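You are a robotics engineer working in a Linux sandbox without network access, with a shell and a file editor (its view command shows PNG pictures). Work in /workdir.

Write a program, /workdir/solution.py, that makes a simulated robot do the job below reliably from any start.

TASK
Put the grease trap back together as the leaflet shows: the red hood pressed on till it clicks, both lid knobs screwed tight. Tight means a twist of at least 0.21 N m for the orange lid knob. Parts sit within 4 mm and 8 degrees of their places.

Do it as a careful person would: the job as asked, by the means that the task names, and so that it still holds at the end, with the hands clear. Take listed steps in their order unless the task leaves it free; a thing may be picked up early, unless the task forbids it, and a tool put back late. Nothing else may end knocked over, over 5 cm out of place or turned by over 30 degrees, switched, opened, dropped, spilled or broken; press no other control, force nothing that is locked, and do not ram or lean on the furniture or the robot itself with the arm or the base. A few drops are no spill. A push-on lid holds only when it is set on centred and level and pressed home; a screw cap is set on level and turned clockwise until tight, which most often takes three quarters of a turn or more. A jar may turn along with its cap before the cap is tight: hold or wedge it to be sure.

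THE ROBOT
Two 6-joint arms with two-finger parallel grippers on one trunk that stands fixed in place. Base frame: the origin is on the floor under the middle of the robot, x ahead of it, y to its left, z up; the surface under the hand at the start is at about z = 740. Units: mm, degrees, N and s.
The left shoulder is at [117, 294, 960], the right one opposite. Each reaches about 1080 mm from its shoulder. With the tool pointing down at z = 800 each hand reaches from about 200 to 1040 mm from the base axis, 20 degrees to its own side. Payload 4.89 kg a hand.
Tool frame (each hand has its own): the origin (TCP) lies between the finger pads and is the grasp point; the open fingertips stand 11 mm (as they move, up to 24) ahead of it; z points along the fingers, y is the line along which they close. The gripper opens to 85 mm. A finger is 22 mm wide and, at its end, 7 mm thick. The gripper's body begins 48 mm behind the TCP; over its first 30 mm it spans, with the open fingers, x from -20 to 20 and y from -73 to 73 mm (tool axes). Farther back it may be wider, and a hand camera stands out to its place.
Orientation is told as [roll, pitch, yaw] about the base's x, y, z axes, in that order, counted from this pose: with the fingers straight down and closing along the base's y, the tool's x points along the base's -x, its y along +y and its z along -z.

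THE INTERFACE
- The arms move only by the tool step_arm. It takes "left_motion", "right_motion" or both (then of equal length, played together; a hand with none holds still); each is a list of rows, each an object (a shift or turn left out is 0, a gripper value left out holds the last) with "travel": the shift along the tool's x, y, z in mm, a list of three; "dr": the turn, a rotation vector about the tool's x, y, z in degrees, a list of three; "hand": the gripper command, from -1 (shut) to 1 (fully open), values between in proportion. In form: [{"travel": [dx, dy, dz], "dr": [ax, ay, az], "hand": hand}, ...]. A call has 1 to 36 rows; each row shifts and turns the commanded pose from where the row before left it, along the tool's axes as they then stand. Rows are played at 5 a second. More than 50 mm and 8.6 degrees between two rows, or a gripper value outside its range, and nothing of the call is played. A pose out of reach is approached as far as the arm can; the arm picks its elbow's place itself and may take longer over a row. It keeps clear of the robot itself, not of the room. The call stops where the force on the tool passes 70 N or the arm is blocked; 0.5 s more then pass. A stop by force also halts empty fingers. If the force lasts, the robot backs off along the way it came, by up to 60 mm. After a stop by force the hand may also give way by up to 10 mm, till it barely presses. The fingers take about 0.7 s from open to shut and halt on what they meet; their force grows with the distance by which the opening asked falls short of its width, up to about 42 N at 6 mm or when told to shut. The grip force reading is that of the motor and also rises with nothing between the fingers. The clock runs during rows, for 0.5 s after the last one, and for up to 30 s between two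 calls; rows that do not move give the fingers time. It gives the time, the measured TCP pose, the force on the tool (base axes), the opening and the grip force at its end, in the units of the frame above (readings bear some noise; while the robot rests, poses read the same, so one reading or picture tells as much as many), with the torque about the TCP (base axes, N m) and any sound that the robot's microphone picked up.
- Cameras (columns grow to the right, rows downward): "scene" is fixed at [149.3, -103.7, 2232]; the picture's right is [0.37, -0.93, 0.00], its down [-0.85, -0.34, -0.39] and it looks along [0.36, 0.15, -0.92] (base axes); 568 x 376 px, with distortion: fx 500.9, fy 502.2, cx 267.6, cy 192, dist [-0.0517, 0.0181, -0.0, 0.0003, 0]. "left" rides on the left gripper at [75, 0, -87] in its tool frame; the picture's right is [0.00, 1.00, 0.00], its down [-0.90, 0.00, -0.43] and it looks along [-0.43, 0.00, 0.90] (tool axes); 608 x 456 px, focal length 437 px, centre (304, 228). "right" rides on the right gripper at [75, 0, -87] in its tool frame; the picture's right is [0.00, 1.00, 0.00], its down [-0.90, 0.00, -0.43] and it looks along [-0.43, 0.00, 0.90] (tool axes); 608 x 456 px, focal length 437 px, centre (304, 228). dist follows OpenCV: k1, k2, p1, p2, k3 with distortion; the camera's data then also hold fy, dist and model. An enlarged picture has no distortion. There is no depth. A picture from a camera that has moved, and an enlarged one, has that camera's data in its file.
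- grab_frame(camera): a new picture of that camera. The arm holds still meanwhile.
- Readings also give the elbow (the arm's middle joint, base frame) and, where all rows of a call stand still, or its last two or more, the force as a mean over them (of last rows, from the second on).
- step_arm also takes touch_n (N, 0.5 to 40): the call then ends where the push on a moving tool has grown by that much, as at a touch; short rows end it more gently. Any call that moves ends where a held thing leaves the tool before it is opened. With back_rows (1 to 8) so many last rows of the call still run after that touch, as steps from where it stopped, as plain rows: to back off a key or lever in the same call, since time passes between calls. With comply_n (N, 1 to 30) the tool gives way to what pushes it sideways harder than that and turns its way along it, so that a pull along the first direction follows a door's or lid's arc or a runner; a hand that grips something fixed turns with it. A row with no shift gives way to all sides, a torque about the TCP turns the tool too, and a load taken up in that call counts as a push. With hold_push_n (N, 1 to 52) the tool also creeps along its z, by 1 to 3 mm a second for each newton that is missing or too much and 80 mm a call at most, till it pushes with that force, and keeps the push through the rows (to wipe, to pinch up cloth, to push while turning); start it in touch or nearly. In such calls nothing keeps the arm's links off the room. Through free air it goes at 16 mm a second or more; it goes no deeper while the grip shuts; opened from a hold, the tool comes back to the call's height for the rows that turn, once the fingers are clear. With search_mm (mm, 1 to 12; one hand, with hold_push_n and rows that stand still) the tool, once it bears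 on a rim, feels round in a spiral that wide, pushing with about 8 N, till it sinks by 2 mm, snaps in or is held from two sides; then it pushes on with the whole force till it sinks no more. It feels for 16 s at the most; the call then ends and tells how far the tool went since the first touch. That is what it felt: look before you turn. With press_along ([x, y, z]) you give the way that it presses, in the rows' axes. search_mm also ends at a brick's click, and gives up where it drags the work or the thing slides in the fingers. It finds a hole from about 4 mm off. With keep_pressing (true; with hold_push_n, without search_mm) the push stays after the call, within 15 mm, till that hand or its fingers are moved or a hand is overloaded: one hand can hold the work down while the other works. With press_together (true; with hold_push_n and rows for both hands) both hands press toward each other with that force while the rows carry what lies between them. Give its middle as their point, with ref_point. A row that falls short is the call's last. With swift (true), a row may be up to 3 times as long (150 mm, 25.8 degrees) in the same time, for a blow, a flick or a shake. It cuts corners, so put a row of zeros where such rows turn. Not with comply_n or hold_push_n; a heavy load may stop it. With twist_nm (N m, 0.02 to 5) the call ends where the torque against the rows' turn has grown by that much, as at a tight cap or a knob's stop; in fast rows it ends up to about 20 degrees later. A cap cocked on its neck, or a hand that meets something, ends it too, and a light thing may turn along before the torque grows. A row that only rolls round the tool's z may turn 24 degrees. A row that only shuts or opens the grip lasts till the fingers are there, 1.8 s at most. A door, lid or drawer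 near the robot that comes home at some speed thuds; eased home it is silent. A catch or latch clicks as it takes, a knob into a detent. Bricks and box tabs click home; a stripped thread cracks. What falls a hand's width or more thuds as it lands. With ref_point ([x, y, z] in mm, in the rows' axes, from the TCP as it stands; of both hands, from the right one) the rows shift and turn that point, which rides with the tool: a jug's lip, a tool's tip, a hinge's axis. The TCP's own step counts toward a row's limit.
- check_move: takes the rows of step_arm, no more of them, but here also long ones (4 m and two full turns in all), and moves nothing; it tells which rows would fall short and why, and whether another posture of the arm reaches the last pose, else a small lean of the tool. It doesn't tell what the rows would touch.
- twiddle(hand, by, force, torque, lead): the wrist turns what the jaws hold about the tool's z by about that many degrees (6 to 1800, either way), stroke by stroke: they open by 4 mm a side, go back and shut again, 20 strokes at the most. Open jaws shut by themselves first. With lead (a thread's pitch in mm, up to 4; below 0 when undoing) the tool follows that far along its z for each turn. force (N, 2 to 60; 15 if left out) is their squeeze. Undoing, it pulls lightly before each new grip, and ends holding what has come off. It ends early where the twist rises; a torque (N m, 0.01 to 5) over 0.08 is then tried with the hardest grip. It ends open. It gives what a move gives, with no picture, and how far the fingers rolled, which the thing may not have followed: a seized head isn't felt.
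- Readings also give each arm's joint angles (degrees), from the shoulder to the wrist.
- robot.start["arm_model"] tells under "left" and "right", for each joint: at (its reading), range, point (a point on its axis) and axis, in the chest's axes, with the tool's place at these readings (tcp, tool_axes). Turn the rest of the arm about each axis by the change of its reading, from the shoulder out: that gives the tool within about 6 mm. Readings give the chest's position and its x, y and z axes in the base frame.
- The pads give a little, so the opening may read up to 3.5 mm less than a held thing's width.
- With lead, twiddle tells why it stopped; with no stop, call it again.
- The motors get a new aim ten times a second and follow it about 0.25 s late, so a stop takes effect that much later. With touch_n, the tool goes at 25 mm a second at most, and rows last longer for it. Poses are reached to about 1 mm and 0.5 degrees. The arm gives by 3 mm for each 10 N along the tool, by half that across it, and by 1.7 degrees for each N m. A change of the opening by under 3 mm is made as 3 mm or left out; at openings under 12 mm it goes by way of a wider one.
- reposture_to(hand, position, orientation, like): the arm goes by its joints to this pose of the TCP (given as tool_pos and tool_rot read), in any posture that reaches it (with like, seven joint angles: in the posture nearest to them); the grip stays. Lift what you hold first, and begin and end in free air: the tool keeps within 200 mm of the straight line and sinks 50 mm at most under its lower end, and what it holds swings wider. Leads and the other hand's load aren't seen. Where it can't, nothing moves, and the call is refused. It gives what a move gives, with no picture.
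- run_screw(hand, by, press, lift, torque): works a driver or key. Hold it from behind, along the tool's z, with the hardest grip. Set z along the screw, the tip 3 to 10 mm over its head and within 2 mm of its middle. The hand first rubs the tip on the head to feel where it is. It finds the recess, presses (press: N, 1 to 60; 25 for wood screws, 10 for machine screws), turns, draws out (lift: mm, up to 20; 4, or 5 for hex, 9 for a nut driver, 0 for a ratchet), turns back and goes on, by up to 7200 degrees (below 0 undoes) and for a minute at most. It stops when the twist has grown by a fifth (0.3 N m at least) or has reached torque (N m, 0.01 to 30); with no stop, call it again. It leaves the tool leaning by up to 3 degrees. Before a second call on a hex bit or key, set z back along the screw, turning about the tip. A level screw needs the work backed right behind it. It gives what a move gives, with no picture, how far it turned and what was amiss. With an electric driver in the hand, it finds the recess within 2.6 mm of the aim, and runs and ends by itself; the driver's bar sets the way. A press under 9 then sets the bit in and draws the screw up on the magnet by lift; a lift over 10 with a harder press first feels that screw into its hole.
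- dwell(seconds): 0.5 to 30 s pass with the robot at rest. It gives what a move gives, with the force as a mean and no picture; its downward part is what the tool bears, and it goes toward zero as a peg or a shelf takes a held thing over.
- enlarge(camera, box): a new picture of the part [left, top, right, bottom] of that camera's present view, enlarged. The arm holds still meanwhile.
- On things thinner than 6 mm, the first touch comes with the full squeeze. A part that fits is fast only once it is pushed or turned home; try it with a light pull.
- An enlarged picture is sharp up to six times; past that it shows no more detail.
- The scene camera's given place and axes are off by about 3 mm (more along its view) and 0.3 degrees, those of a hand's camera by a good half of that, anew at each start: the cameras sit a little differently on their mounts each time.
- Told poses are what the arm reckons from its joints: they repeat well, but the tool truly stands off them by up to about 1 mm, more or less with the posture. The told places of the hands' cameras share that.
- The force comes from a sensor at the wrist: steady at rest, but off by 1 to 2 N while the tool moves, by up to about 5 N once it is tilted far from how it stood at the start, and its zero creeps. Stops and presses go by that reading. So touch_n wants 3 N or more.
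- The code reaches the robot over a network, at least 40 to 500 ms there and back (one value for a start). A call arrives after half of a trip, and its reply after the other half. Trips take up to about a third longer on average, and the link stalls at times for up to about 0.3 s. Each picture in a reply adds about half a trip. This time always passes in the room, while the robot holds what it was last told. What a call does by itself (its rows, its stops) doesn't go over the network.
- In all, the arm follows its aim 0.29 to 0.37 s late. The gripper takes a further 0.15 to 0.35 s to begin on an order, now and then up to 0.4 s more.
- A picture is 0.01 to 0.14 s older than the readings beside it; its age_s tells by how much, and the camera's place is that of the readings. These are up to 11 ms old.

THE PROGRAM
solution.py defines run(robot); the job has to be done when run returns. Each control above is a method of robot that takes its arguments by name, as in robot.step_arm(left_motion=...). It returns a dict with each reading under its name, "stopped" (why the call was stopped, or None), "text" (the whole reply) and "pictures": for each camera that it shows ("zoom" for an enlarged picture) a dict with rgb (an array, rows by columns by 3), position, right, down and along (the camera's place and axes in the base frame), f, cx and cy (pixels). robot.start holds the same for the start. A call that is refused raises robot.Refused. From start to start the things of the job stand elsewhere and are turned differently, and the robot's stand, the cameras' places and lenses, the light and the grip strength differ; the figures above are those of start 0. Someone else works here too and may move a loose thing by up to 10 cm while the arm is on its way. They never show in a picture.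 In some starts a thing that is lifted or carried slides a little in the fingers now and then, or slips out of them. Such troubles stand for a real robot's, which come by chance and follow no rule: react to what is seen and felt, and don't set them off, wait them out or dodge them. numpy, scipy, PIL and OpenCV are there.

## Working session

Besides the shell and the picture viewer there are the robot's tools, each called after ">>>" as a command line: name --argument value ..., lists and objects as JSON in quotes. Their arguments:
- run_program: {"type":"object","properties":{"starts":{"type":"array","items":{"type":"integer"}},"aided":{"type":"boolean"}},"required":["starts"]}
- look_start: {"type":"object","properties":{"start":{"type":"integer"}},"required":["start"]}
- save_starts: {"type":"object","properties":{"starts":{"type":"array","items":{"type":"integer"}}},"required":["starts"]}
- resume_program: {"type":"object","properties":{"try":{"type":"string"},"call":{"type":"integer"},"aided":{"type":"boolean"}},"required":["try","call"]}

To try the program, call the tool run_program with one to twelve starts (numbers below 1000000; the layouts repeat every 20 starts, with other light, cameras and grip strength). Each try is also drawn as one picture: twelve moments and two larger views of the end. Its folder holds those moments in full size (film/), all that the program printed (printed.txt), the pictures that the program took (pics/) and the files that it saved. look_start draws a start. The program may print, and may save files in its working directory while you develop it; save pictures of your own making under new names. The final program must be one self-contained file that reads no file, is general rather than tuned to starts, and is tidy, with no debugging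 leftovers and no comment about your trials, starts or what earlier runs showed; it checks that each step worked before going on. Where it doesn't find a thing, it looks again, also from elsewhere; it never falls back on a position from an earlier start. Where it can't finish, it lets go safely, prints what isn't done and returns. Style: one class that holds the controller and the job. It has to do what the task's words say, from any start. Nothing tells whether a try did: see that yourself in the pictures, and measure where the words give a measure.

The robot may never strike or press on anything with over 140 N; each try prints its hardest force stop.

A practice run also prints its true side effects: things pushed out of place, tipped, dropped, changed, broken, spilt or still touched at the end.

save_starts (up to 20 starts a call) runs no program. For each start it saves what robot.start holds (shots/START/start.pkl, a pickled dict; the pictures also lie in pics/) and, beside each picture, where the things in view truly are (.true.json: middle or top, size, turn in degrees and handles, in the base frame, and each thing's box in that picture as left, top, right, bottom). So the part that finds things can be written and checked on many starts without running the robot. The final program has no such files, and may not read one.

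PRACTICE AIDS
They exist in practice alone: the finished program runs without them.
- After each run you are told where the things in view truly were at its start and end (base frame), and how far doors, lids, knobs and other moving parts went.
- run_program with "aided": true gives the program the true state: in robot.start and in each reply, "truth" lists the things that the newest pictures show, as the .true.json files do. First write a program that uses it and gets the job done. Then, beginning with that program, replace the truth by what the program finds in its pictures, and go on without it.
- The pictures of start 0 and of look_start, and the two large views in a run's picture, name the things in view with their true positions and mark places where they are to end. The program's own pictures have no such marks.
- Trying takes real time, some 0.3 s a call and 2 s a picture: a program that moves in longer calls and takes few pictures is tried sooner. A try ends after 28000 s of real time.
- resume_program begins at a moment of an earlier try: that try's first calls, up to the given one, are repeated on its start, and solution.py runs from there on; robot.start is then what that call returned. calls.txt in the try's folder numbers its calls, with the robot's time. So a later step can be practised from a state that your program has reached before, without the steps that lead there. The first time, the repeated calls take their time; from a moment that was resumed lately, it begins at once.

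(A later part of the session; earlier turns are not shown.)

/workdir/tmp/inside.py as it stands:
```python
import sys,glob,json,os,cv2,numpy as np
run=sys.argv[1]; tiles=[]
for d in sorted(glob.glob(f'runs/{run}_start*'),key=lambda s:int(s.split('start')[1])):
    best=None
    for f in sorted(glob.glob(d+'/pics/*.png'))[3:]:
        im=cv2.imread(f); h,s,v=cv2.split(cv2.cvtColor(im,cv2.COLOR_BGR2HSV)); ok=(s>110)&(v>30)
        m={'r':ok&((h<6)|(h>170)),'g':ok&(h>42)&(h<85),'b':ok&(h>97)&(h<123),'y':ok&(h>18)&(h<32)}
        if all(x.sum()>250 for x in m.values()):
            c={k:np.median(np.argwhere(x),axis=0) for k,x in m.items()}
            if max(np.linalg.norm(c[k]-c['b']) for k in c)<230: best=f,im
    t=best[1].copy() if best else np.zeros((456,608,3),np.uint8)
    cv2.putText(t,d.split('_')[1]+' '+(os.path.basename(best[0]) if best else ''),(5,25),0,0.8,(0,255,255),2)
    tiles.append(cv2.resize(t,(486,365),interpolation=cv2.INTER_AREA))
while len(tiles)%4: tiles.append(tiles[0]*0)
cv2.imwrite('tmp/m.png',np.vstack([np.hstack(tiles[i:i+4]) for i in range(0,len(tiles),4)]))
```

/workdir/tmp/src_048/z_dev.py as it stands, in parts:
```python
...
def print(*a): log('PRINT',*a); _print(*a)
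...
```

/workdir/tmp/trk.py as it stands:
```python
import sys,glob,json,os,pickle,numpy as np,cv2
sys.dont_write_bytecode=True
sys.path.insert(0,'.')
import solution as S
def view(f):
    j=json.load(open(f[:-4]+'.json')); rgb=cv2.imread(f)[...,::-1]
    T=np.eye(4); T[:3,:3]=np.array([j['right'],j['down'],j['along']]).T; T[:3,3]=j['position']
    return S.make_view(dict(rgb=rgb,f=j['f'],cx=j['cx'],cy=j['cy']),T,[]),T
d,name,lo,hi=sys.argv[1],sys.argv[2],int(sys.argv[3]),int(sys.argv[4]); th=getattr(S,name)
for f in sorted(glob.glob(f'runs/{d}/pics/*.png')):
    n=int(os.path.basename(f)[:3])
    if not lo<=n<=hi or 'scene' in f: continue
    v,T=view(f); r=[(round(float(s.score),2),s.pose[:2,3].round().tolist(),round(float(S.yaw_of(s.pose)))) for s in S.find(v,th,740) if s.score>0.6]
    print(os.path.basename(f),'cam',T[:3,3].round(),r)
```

View /workdir/tmp/m.png

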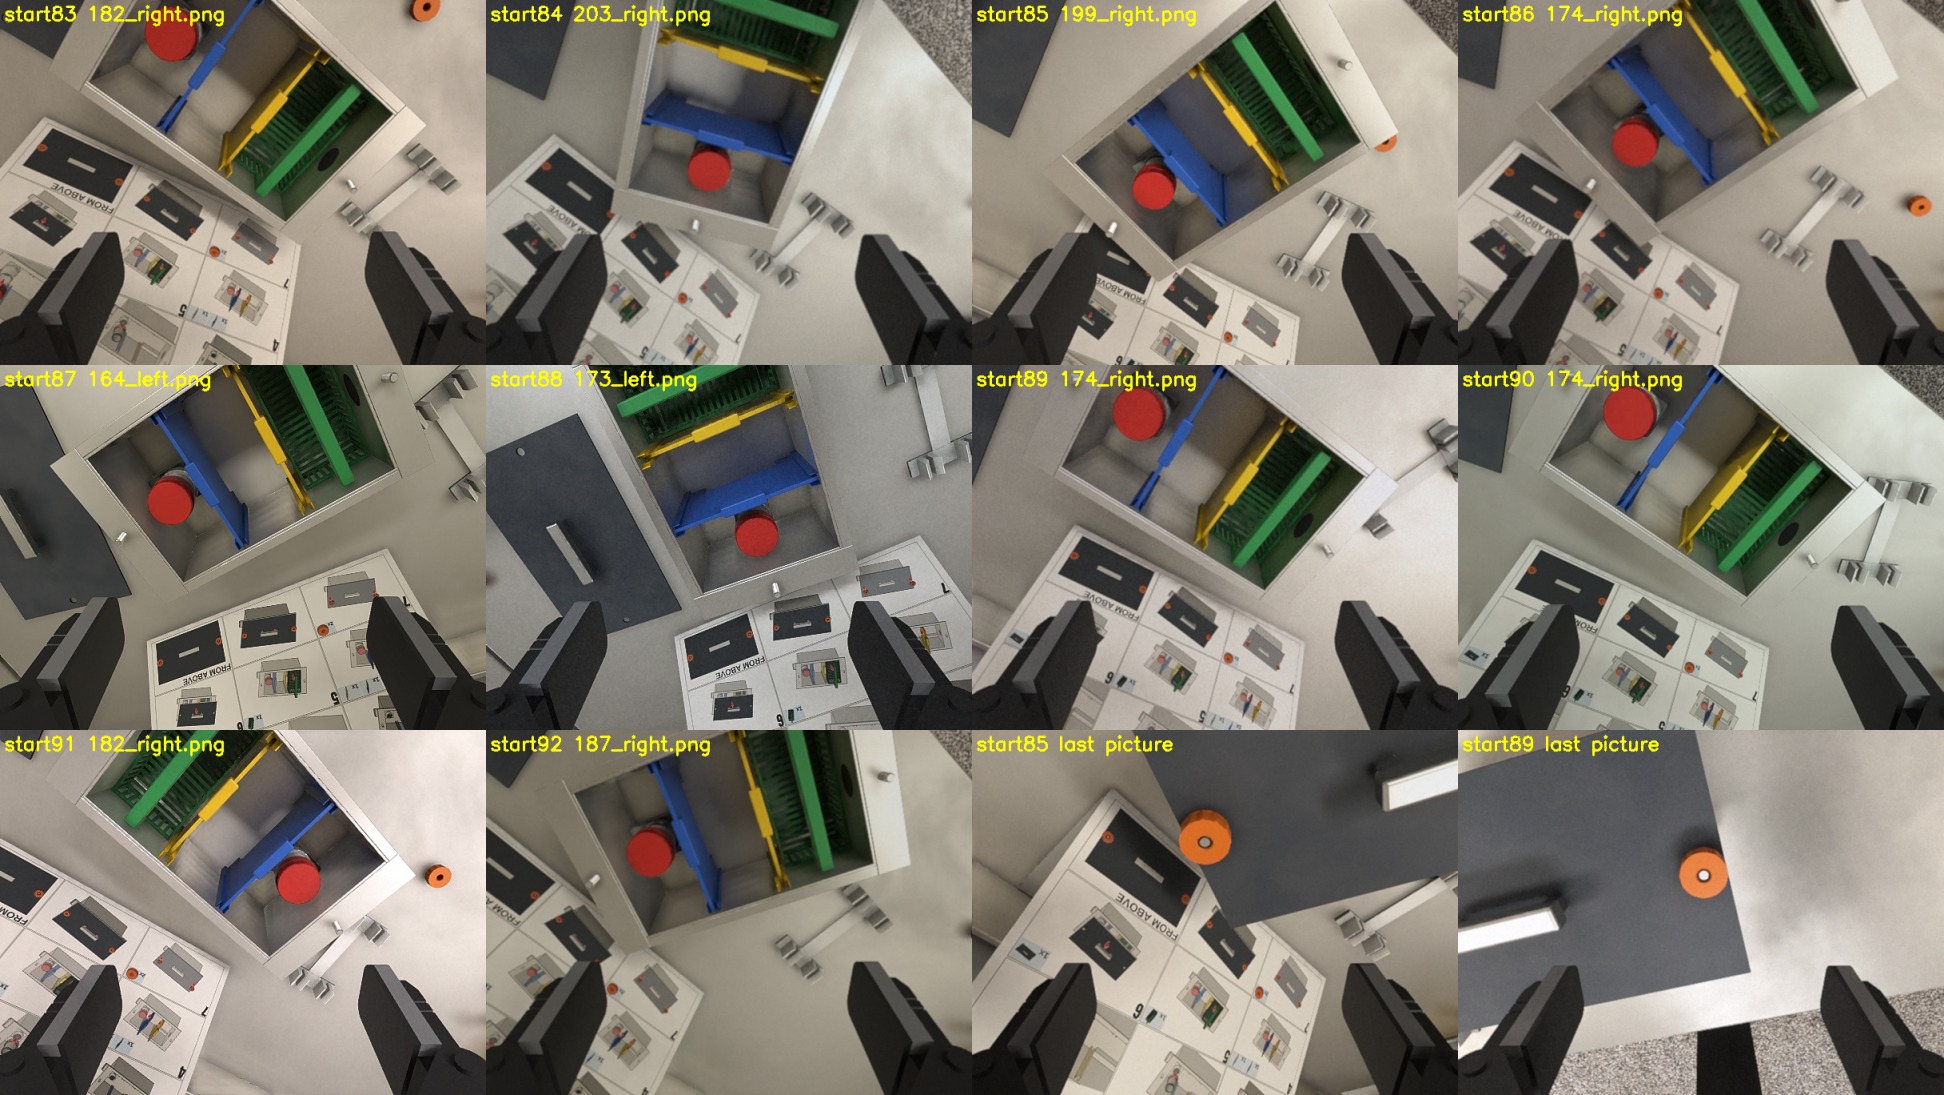

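>>> run_program --starts '[93,94,95,96,97,98,99,100,101,102]' --aided false

```text
start 93: the program ran to its end; ended at 717 s after 293 calls; force stops 0; side effects: none; picture: runs/049_start93/film.png
truly, at the start (base frame, mm): steel grease trap middle [553.0, 521.0, 817.0], turned -38.0 degrees; yellow weir plate middle [404.0, 752.0, 800.0], turned -50.0 degrees; blue baffle middle [436.0, 714.0, 809.0], turned -50.0 degrees; green strainer basket middle [287.0, 860.0, 792.0], turned -98.0 degrees; white standpipe middle [279.0, 621.0, 769.0], turned 6.0 degrees; grey trap lid middle [770.0, 308.0, 759.0], turned 46.0 degrees; red pipe hood middle [472.0, 352.0, 753.0], turned 28.0 degrees; orange lid knob middle [215.0, 771.0, 748.0], turned -138.0 degrees; orange lid knob middle [830.0, 137.0, 748.0], turned 28.0 degrees; blue stacking post middle [134.0, 955.0, 775.0], turned -45.0 degrees; blue stacking post middle [184.0, 1004.0, 775.0], turned -45.0 degrees; yellow divider middle [84.0, 998.0, 776.0], turned 45.0 degrees; red clip middle [88.0, 902.0, 752.0], turned -45.0 degrees; yellow divider middle [59.0, 1023.0, 776.0], turned 45.0 degrees; yellow divider middle [33.0, 1049.0, 776.0], turned 45.0 degrees; divider stand middle [46.0, 1036.0, 753.0], turned -45.0 degrees
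truly, at the end (base frame, mm): steel grease trap middle [553.0, 521.0, 817.0], turned -38.0 degrees; grey trap lid middle [552.0, 522.0, 894.0], turned -38.0 degrees; orange lid knob middle [668.0, 430.0, 887.0], turned 114.0 degrees; orange lid knob middle [437.0, 612.0, 887.0], turned 51.0 degrees; baffle stand middle [420.0, 733.0, 756.0], turned -50.0 degrees; leaflet middle [730.0, 760.0, 873.0], turned -45.0 degrees
The hood has clicked on.
Trouble: the lid left the fingers.
Trouble: the lid is not where it was.
A lid knob is tight at 0.49 N m.
A lid knob is tight at 0.45 N m.
The grease trap is back together.

start 94: the program ran to its end; ended at 850 s after 291 calls; force stops 0; side effects: none; picture: runs/049_start94/film.png
truly, at the start (base frame, mm): steel grease trap middle [626.0, 58.0, 817.0], turned -87.0 degrees; yellow weir plate middle [648.0, 339.0, 800.0], turned -82.0 degrees; blue baffle middle [655.0, 290.0, 809.0], turned -82.0 degrees; green strainer basket middle [508.0, 525.0, 792.0], turned 66.0 degrees; white standpipe middle [474.0, 185.0, 769.0], turned 107.0 degrees; grey trap lid middle [633.0, -248.0, 759.0], turned 0.0 degrees; red pipe hood middle [464.0, 380.0, 753.0], turned -7.0 degrees; orange lid knob middle [469.0, 306.0, 748.0], turned -68.0 degrees; orange lid knob middle [593.0, -431.0, 748.0], turned 39.0 degrees; baffle stand middle [652.0, 314.0, 756.0], turned -82.0 degrees; blue stacking post middle [620.0, 680.0, 775.0], turned -90.0 degrees; red clip middle [550.0, 675.0, 752.0], turned -90.0 degrees
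truly, at the end (base frame, mm): steel grease trap middle [627.0, 58.0, 817.0], turned -87.0 degrees; grey trap lid middle [628.0, 58.0, 894.0], turned 93.0 degrees; orange lid knob middle [619.0, 205.0, 887.0], turned -113.0 degrees; orange lid knob middle [635.0, -89.0, 887.0], turned 55.0 degrees; red clip middle [550.0, 675.0, 752.0], turned -90.0 degrees; yellow divider middle [615.0, 746.0, 776.0], turned 0.0 degrees; blue stacking post middle [620.0, 680.0, 775.0], turned -90.0 degrees; yellow divider middle [615.0, 782.0, 776.0], turned 0.0 degrees; divider stand middle [615.0, 800.0, 753.0], turned -90.0 degrees; blue stacking post middle [690.0, 680.0, 775.0], turned -90.0 degrees; white roller middle [655.0, -785.0, 750.0], turned -90.0 degrees
The hood has clicked on.
Trouble: the basket is not where it was.
A lid knob is tight at 0.39 N m.
A lid knob is tight at 0.44 N m.
The grease trap is back together.

start 95: the program ran to its end; ended at 736 s after 296 calls; force stops 0; side effects: none; picture: runs/049_start95/film.png
truly, at the start (base frame, mm): steel grease trap middle [785.0, 123.0, 817.0], turned 77.0 degrees; yellow weir plate middle [811.0, 419.0, 800.0], turned -97.0 degrees; blue baffle middle [805.0, 370.0, 809.0], turned -97.0 degrees; green strainer basket middle [649.0, 571.0, 792.0], turned -177.0 degrees; white standpipe middle [584.0, 73.0, 769.0], turned -133.0 degrees; grey trap lid middle [714.0, -186.0, 759.0], turned -7.0 degrees; red pipe hood middle [650.0, 434.0, 753.0], turned 27.0 degrees; orange lid knob middle [561.0, 479.0, 748.0], turned 96.0 degrees; orange lid knob middle [608.0, -370.0, 748.0], turned -73.0 degrees
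truly, at the end (base frame, mm): steel grease trap middle [785.0, 123.0, 817.0], turned 77.0 degrees; grey trap lid middle [785.0, 125.0, 894.0], turned 77.0 degrees; orange lid knob middle [818.0, 266.0, 887.0], turned 42.0 degrees; orange lid knob middle [751.0, -20.0, 887.0], turned -80.0 degrees; red clip middle [650.0, 725.0, 752.0], turned -90.0 degrees
The hood has clicked on.
Trouble: the lid is not where it was.
A lid knob is tight at 0.40 N m.
A lid knob is tight at 0.47 N m.
The grease trap is back together.

start 96: the program ran to its end; ended at 711 s after 283 calls; force stops 0; side effects: none; picture: runs/049_start96/film.png
truly, at the start (base frame, mm): steel grease trap middle [769.0, 74.0, 817.0], turned -98.0 degrees; yellow weir plate middle [777.0, 356.0, 800.0], turned -75.0 degrees; blue baffle middle [790.0, 308.0, 809.0], turned -75.0 degrees; green strainer basket middle [876.0, 527.0, 792.0], turned -1.0 degrees; white standpipe middle [603.0, 415.0, 769.0], turned -54.0 degrees; grey trap lid middle [741.0, -215.0, 759.0], turned 1.0 degrees; red pipe hood middle [601.0, -4.0, 753.0], turned -64.0 degrees; orange lid knob middle [605.0, 184.0, 748.0], turned 56.0 degrees; orange lid knob middle [649.0, -384.0, 748.0], turned 108.0 degrees; baffle stand middle [784.0, 332.0, 756.0], turned -75.0 degrees
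truly, at the end (base frame, mm): steel grease trap middle [769.0, 74.0, 817.0], turned -98.0 degrees; grey trap lid middle [768.0, 74.0, 894.0], turned 82.0 degrees; orange lid knob middle [789.0, 219.0, 887.0], turned 39.0 degrees; orange lid knob middle [748.0, -72.0, 887.0], turned 102.0 degrees; red clip middle [650.0, 675.0, 752.0], turned -90.0 degrees
The hood has clicked on.
A lid knob is tight at 0.39 N m.
A lid knob is tight at 0.41 N m.
The grease trap is back together.

start 97: the program ran to its end; ended at 756 s after 286 calls; force stops 0; side effects: none; picture: runs/049_start97/film.png
truly, at the start (base frame, mm): steel grease trap middle [672.0, 33.0, 817.0], turned -5.0 degrees; yellow weir plate middle [821.0, 259.0, 800.0], turned -105.0 degrees; blue baffle middle [808.0, 211.0, 809.0], turned -105.0 degrees; green strainer basket middle [703.0, 465.0, 792.0], turned 122.0 degrees; white standpipe middle [667.0, 209.0, 769.0], turned 101.0 degrees; grey trap lid middle [702.0, -293.0, 759.0], turned 10.0 degrees; red pipe hood middle [507.0, 269.0, 753.0], turned -75.0 degrees; orange lid knob middle [579.0, 383.0, 748.0], turned -116.0 degrees; orange lid knob middle [685.0, -459.0, 748.0], turned 103.0 degrees; baffle stand middle [815.0, 235.0, 756.0], turned -105.0 degrees
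truly, at the end (base frame, mm): steel grease trap middle [672.0, 33.0, 817.0], turned -6.0 degrees; grey trap lid middle [671.0, 33.0, 894.0], turned -6.0 degrees; orange lid knob middle [526.0, 47.0, 887.0], turned 180.0 degrees; orange lid knob middle [818.0, 19.0, 887.0], turned 118.0 degrees; red clip middle [600.0, 625.0, 752.0], turned -90.0 degrees; yellow divider middle [665.0, 732.0, 776.0], turned 0.0 degrees; yellow divider middle [665.0, 696.0, 776.0], turned 0.0 degrees; yellow divider middle [665.0, 768.0, 776.0], turned 0.0 degrees; blue stacking post middle [670.0, 630.0, 775.0], turned -90.0 degrees; divider stand middle [665.0, 750.0, 753.0], turned -90.0 degrees
Trouble: the hood is not where it was.
The hood has clicked on.
A lid knob is tight at 0.42 N m.
A lid knob is tight at 0.47 N m.
The grease trap is back together.

start 98: the program ran to its end; ended at 780 s after 316 calls; force stops 0; side effects: none; picture: runs/049_start98/film.png
truly, at the start (base frame, mm): steel grease trap middle [731.0, -15.0, 817.0], turned 17.0 degrees; yellow weir plate middle [779.0, 319.0, 800.0], turned -95.0 degrees; blue baffle middle [774.0, 269.0, 809.0], turned -95.0 degrees; green strainer basket middle [849.0, 474.0, 792.0], turned -92.0 degrees; white standpipe middle [557.0, 214.0, 769.0], turned 179.0 degrees; grey trap lid middle [734.0, -285.0, 759.0], turned 1.0 degrees; red pipe hood middle [741.0, 178.0, 753.0], turned 73.0 degrees; orange lid knob middle [664.0, 199.0, 748.0], turned 140.0 degrees; orange lid knob middle [805.0, -450.0, 748.0], turned 164.0 degrees; baffle stand middle [776.0, 294.0, 756.0], turned -95.0 degrees
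truly, at the end (base frame, mm): steel grease trap middle [731.0, -15.0, 817.0], turned 17.0 degrees; grey trap lid middle [731.0, -15.0, 894.0], turned 17.0 degrees; orange lid knob middle [872.0, 27.0, 887.0], turned 100.0 degrees; orange lid knob middle [590.0, -58.0, 887.0], turned 172.0 degrees
The hood has clicked on.
A lid knob is tight at 0.42 N m.
A lid knob is tight at 0.37 N m.
The grease trap is back together.

start 99: the program ran to its end; ended at 895 s after 365 calls; force stops 0; side effects: none; picture: runs/049_start99/film.png
truly, at the start (base frame, mm): steel grease trap middle [702.0, 101.0, 817.0], turned -96.0 degrees; yellow weir plate middle [771.0, 395.0, 800.0], turned -79.0 degrees; blue baffle middle [780.0, 346.0, 809.0], turned -79.0 degrees; green strainer basket middle [825.0, 513.0, 792.0], turned 97.0 degrees; white standpipe middle [647.0, 573.0, 769.0], turned -4.0 degrees; grey trap lid middle [710.0, -190.0, 759.0], turned -2.0 degrees; red pipe hood middle [629.0, 400.0, 753.0], turned -132.0 degrees; orange lid knob middle [538.0, 261.0, 748.0], turned 163.0 degrees; orange lid knob middle [791.0, -343.0, 748.0], turned 155.0 degrees; baffle stand middle [775.0, 370.0, 756.0], turned -79.0 degrees; red clip middle [600.0, 725.0, 752.0], turned -90.0 degrees; blue stacking post middle [740.0, 730.0, 775.0], turned -90.0 degrees
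truly, at the end (base frame, mm): steel grease trap middle [702.0, 101.0, 817.0], turned -96.0 degrees; grey trap lid middle [702.0, 102.0, 894.0], turned 84.0 degrees; orange lid knob middle [687.0, -45.0, 887.0], turned 101.0 degrees; orange lid knob middle [716.0, 248.0, 887.0], turned 170.0 degrees; red clip middle [600.0, 725.0, 752.0], turned -90.0 degrees; blue stacking post middle [670.0, 730.0, 775.0], turned -90.0 degrees; yellow divider middle [665.0, 796.0, 776.0], turned 0.0 degrees; yellow divider middle [665.0, 832.0, 776.0], turned 0.0 degrees; yellow divider middle [665.0, 868.0, 776.0], turned 0.0 degrees
The hood has clicked on.
A lid knob is tight at 0.48 N m.
A lid knob is tight at 0.46 N m.
The grease trap is back together.

start 100: the program ran to its end; ended at 753 s after 308 calls; force stops 0; side effects: none; picture: runs/049_start100/film.png
truly, at the start (base frame, mm): steel grease trap middle [641.0, 68.0, 817.0], turned 83.0 degrees; yellow weir plate middle [709.0, 337.0, 800.0], turned -87.0 degrees; blue baffle middle [712.0, 287.0, 809.0], turned -87.0 degrees; green strainer basket middle [733.0, 433.0, 792.0], turned 96.0 degrees; white standpipe middle [768.0, 555.0, 769.0], turned 116.0 degrees; grey trap lid middle [684.0, -225.0, 759.0], turned 1.0 degrees; red pipe hood middle [580.0, 427.0, 753.0], turned 165.0 degrees; orange lid knob middle [544.0, 308.0, 748.0], turned -120.0 degrees; orange lid knob middle [755.0, -416.0, 748.0], turned -174.0 degrees; baffle stand middle [710.0, 312.0, 756.0], turned -87.0 degrees
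truly, at the end (base frame, mm): steel grease trap middle [641.0, 68.0, 817.0], turned 83.0 degrees; grey trap lid middle [641.0, 67.0, 894.0], turned 83.0 degrees; orange lid knob middle [659.0, 214.0, 887.0], turned -169.0 degrees; orange lid knob middle [623.0, -78.0, 887.0], turned -169.0 degrees; red clip middle [600.0, 675.0, 752.0], turned -90.0 degrees
The hood has clicked on.
Trouble: the lid left the fingers.
Trouble: the lid is not where it was.
A lid knob is tight at 0.39 N m.
A lid knob is tight at 0.40 N m.
The grease trap is back together.

start 101: the program ran to its end; ended at 765 s after 339 calls; force stops 0; side effects: none; picture: runs/049_start101/film.png
truly, at the start (base frame, mm): steel grease trap middle [759.0, 53.0, 817.0], turned -174.0 degrees; yellow weir plate middle [764.0, 432.0, 800.0], turned -113.0 degrees; blue baffle middle [744.0, 386.0, 809.0], turned -113.0 degrees; green strainer basket middle [747.0, 270.0, 792.0], turned -81.0 degrees; white standpipe middle [666.0, 578.0, 769.0], turned -176.0 degrees; grey trap lid middle [720.0, -180.0, 759.0], turned 0.0 degrees; red pipe hood middle [597.0, 342.0, 753.0], turned 87.0 degrees; orange lid knob middle [563.0, 572.0, 748.0], turned -91.0 degrees; orange lid knob middle [792.0, -333.0, 748.0], turned 84.0 degrees; baffle stand middle [754.0, 409.0, 756.0], turned -113.0 degrees
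truly, at the end (base frame, mm): steel grease trap middle [758.0, 53.0, 817.0], turned -174.0 degrees; grey trap lid middle [758.0, 53.0, 894.0], turned 6.0 degrees; orange lid knob middle [612.0, 37.0, 887.0], turned -174.0 degrees; orange lid knob middle [905.0, 68.0, 887.0], turned 87.0 degrees; red clip middle [650.0, 725.0, 752.0], turned -90.0 degrees
The hood has clicked on.
A lid knob is tight at 0.38 N m.
A lid knob is tight at 0.32 N m.
The grease trap is back together.

start 102: the program ran to its end; ended at 1101 s after 527 calls; force stops 0; side effects: none; picture: runs/049_start102/film.png
truly, at the start (base frame, mm): steel grease trap middle [813.0, 75.0, 817.0], turned -6.0 degrees; yellow weir plate middle [892.0, 393.0, 800.0], turned -116.0 degrees; blue baffle middle [870.0, 348.0, 809.0], turned -116.0 degrees; green strainer basket middle [843.0, 562.0, 792.0], turned -101.0 degrees; white standpipe middle [591.0, 83.0, 769.0], turned 177.0 degrees; grey trap lid middle [741.0, -160.0, 759.0], turned 1.0 degrees; red pipe hood middle [699.0, 250.0, 753.0], turned 115.0 degrees; orange lid knob middle [704.0, 510.0, 748.0], turned 45.0 degrees; orange lid knob middle [878.0, -325.0, 748.0], turned -29.0 degrees; baffle stand middle [881.0, 370.0, 756.0], turned -116.0 degrees; red clip middle [700.0, 725.0, 752.0], turned -90.0 degrees; blue stacking post middle [770.0, 730.0, 775.0], turned -90.0 degrees
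truly, at the end (base frame, mm): steel grease trap middle [813.0, 75.0, 817.0], turned -6.0 degrees; grey trap lid middle [812.0, 76.0, 894.0], turned -6.0 degrees; orange lid knob middle [667.0, 91.0, 887.0], turned -21.0 degrees; orange lid knob middle [959.0, 60.0, 887.0], turned -27.0 degrees
The hood has clicked on.
Trouble: the basket is not where it was.
A lid knob is tight at 0.39 N m.
A lid knob is tight at 0.36 N m.
The grease trap is back together.
```

```bash
cd /workdir && python3 tmp/inside.py 049 && python3 - <<'EOF'
import cv2,numpy as np,glob,json
m=cv2.imread('tmp/m.png')
fs=[f for f in sorted(glob.glob('runs/049_start102/pics/*_right.png'))[1:] if (lambda p: abs(p[1]+328)<25 and 700<p[0]<800 and p[2]<1020)(json.load(open(f[:-4]+'.json'))['position'])]
print(fs)
for k,f in enumerate([fs[0],'runs/049_start102/film/'+sorted(__import__('os').listdir('runs/049_start102/film'))[-1]]):
    t=cv2.imread(f); cv2.putText(t,'102 '+('first look at knob','end')[k],(5,55),0,0.8,(0,255,255),2)
    m[730:,486*(2+k):486*(3+k)]=cv2.resize(t,(486,365),interpolation=cv2.INTER_AREA)
cv2.imwrite('tmp/m.png',m)
EOF
echo 94; python3 tmp/trk.py 049_start94 BASKET 120 170 | grep -v '\[\]$' | cut -c1-90; echo 95; python3 tmp/trk.py 049_start95 LID 150 200 | grep -v '\[\]$'; echo 97; python3 tmp/trk.py 049_start97 HOOD 65 100 | grep -v '\[\]$'; echo 102; python3 tmp/trk.py 049_start102 BASKET 120 185 | grep -v '\[\]$' | cut -c1-90
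md5sum solution.py runs/049_start102/solution.py runs/048_start83/solution.py; grep -n -i -E "open\(|pickle|truth|log\(|start [0-9]|trial|TODO" solution.py
```

```text
['runs/049_start102/pics/267_right.png', 'runs/049_start102/pics/271_right.png', 'runs/049_start102/pics/275_right.png']
94
144_left.png cam [ 437.  553. 1040.] [(0.67, [508.0, 525.0], 156)]
150_left.png cam [ 434.  536. 1156.] [(0.87, [532.0, 567.0], 155)]
152_left.png cam [ 466.  598. 1042.] [(0.78, [535.0, 568.0], 156), (0.7, [472.0, 597.0], 1
95
152_left.png cam [ 692.   58. 1124.] [(0.91, [709.0, -188.0], 173)]
160_left.png cam [ 692.   58. 1107.] [(0.89, [709.0, -188.0], 173)]
164_left.png cam [ 626. -176. 1033.] [(0.91, [710.0, -188.0], 173)]
171_right.png cam [ 614. -222. 1167.] [(0.94, [784.0, -236.0], 175)]
173_right.png cam [ 748. -318. 1167.] [(0.99, [785.0, -238.0], 175)]
178_right.png cam [ 688.  136. 1217.] [(0.91, [787.0, -235.0], 175)]
187_right.png cam [ 690. -230. 1025.] [(0.89, [785.0, -236.0], 175)]
97
075_left.png cam [ 432.  265. 1042.] [(0.87, [508.0, 266.0], 0)]
079_left.png cam [432. 268. 885.] [(0.62, [561.0, 300.0], 0)]
081_left.png cam [ 458.  327. 1091.] [(0.89, [560.0, 299.0], 0)]
083_left.png cam [ 496.  265. 1041.] [(0.83, [563.0, 300.0], 0)]
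087_left.png cam [496. 266. 885.] [(0.92, [562.0, 301.0], 0)]
092_left.png cam [495. 266. 850.] [(0.94, [563.0, 300.0], 0)]
102
142_left.png cam [ 774.  575. 1042.] [(0.73, [848.0, 561.0], 169), (0.63, [801.0, 570.0], 
144_left.png cam [ 691.  550. 1156.] [(0.62, [849.0, 561.0], 169)]
147_left.png cam [ 803.  483. 1157.] [(0.77, [846.0, 564.0], 169)]
169_left.png cam [ 725.  116. 1216.] [(0.62, [686.0, 77.0], 84)]
17d8ad70850804d0df13f0ab20e0378f  solution.py
17d8ad70850804d0df13f0ab20e0378f  runs/049_start102/solution.py
17d8ad70850804d0df13f0ab20e0378f  runs/048_start83/solution.py
```

View /workdir/tmp/m.png

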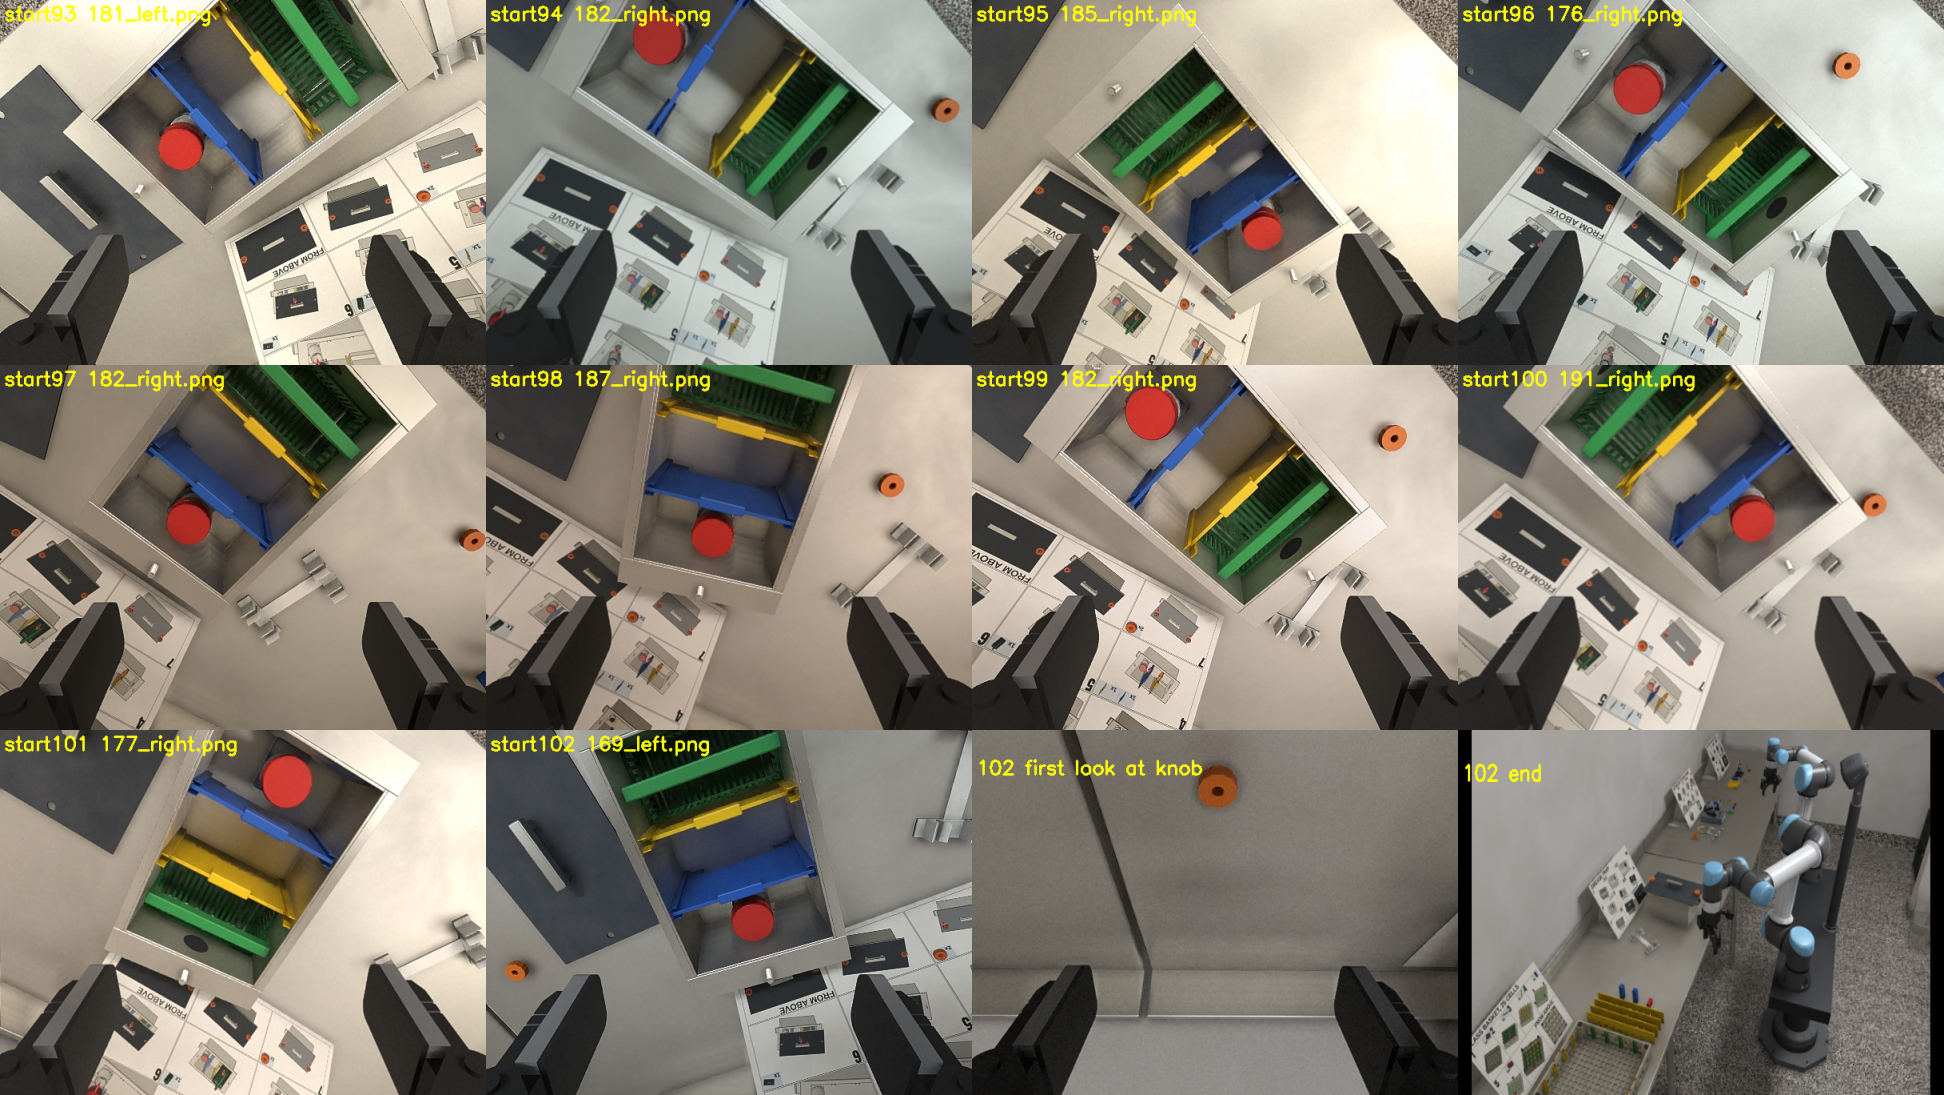

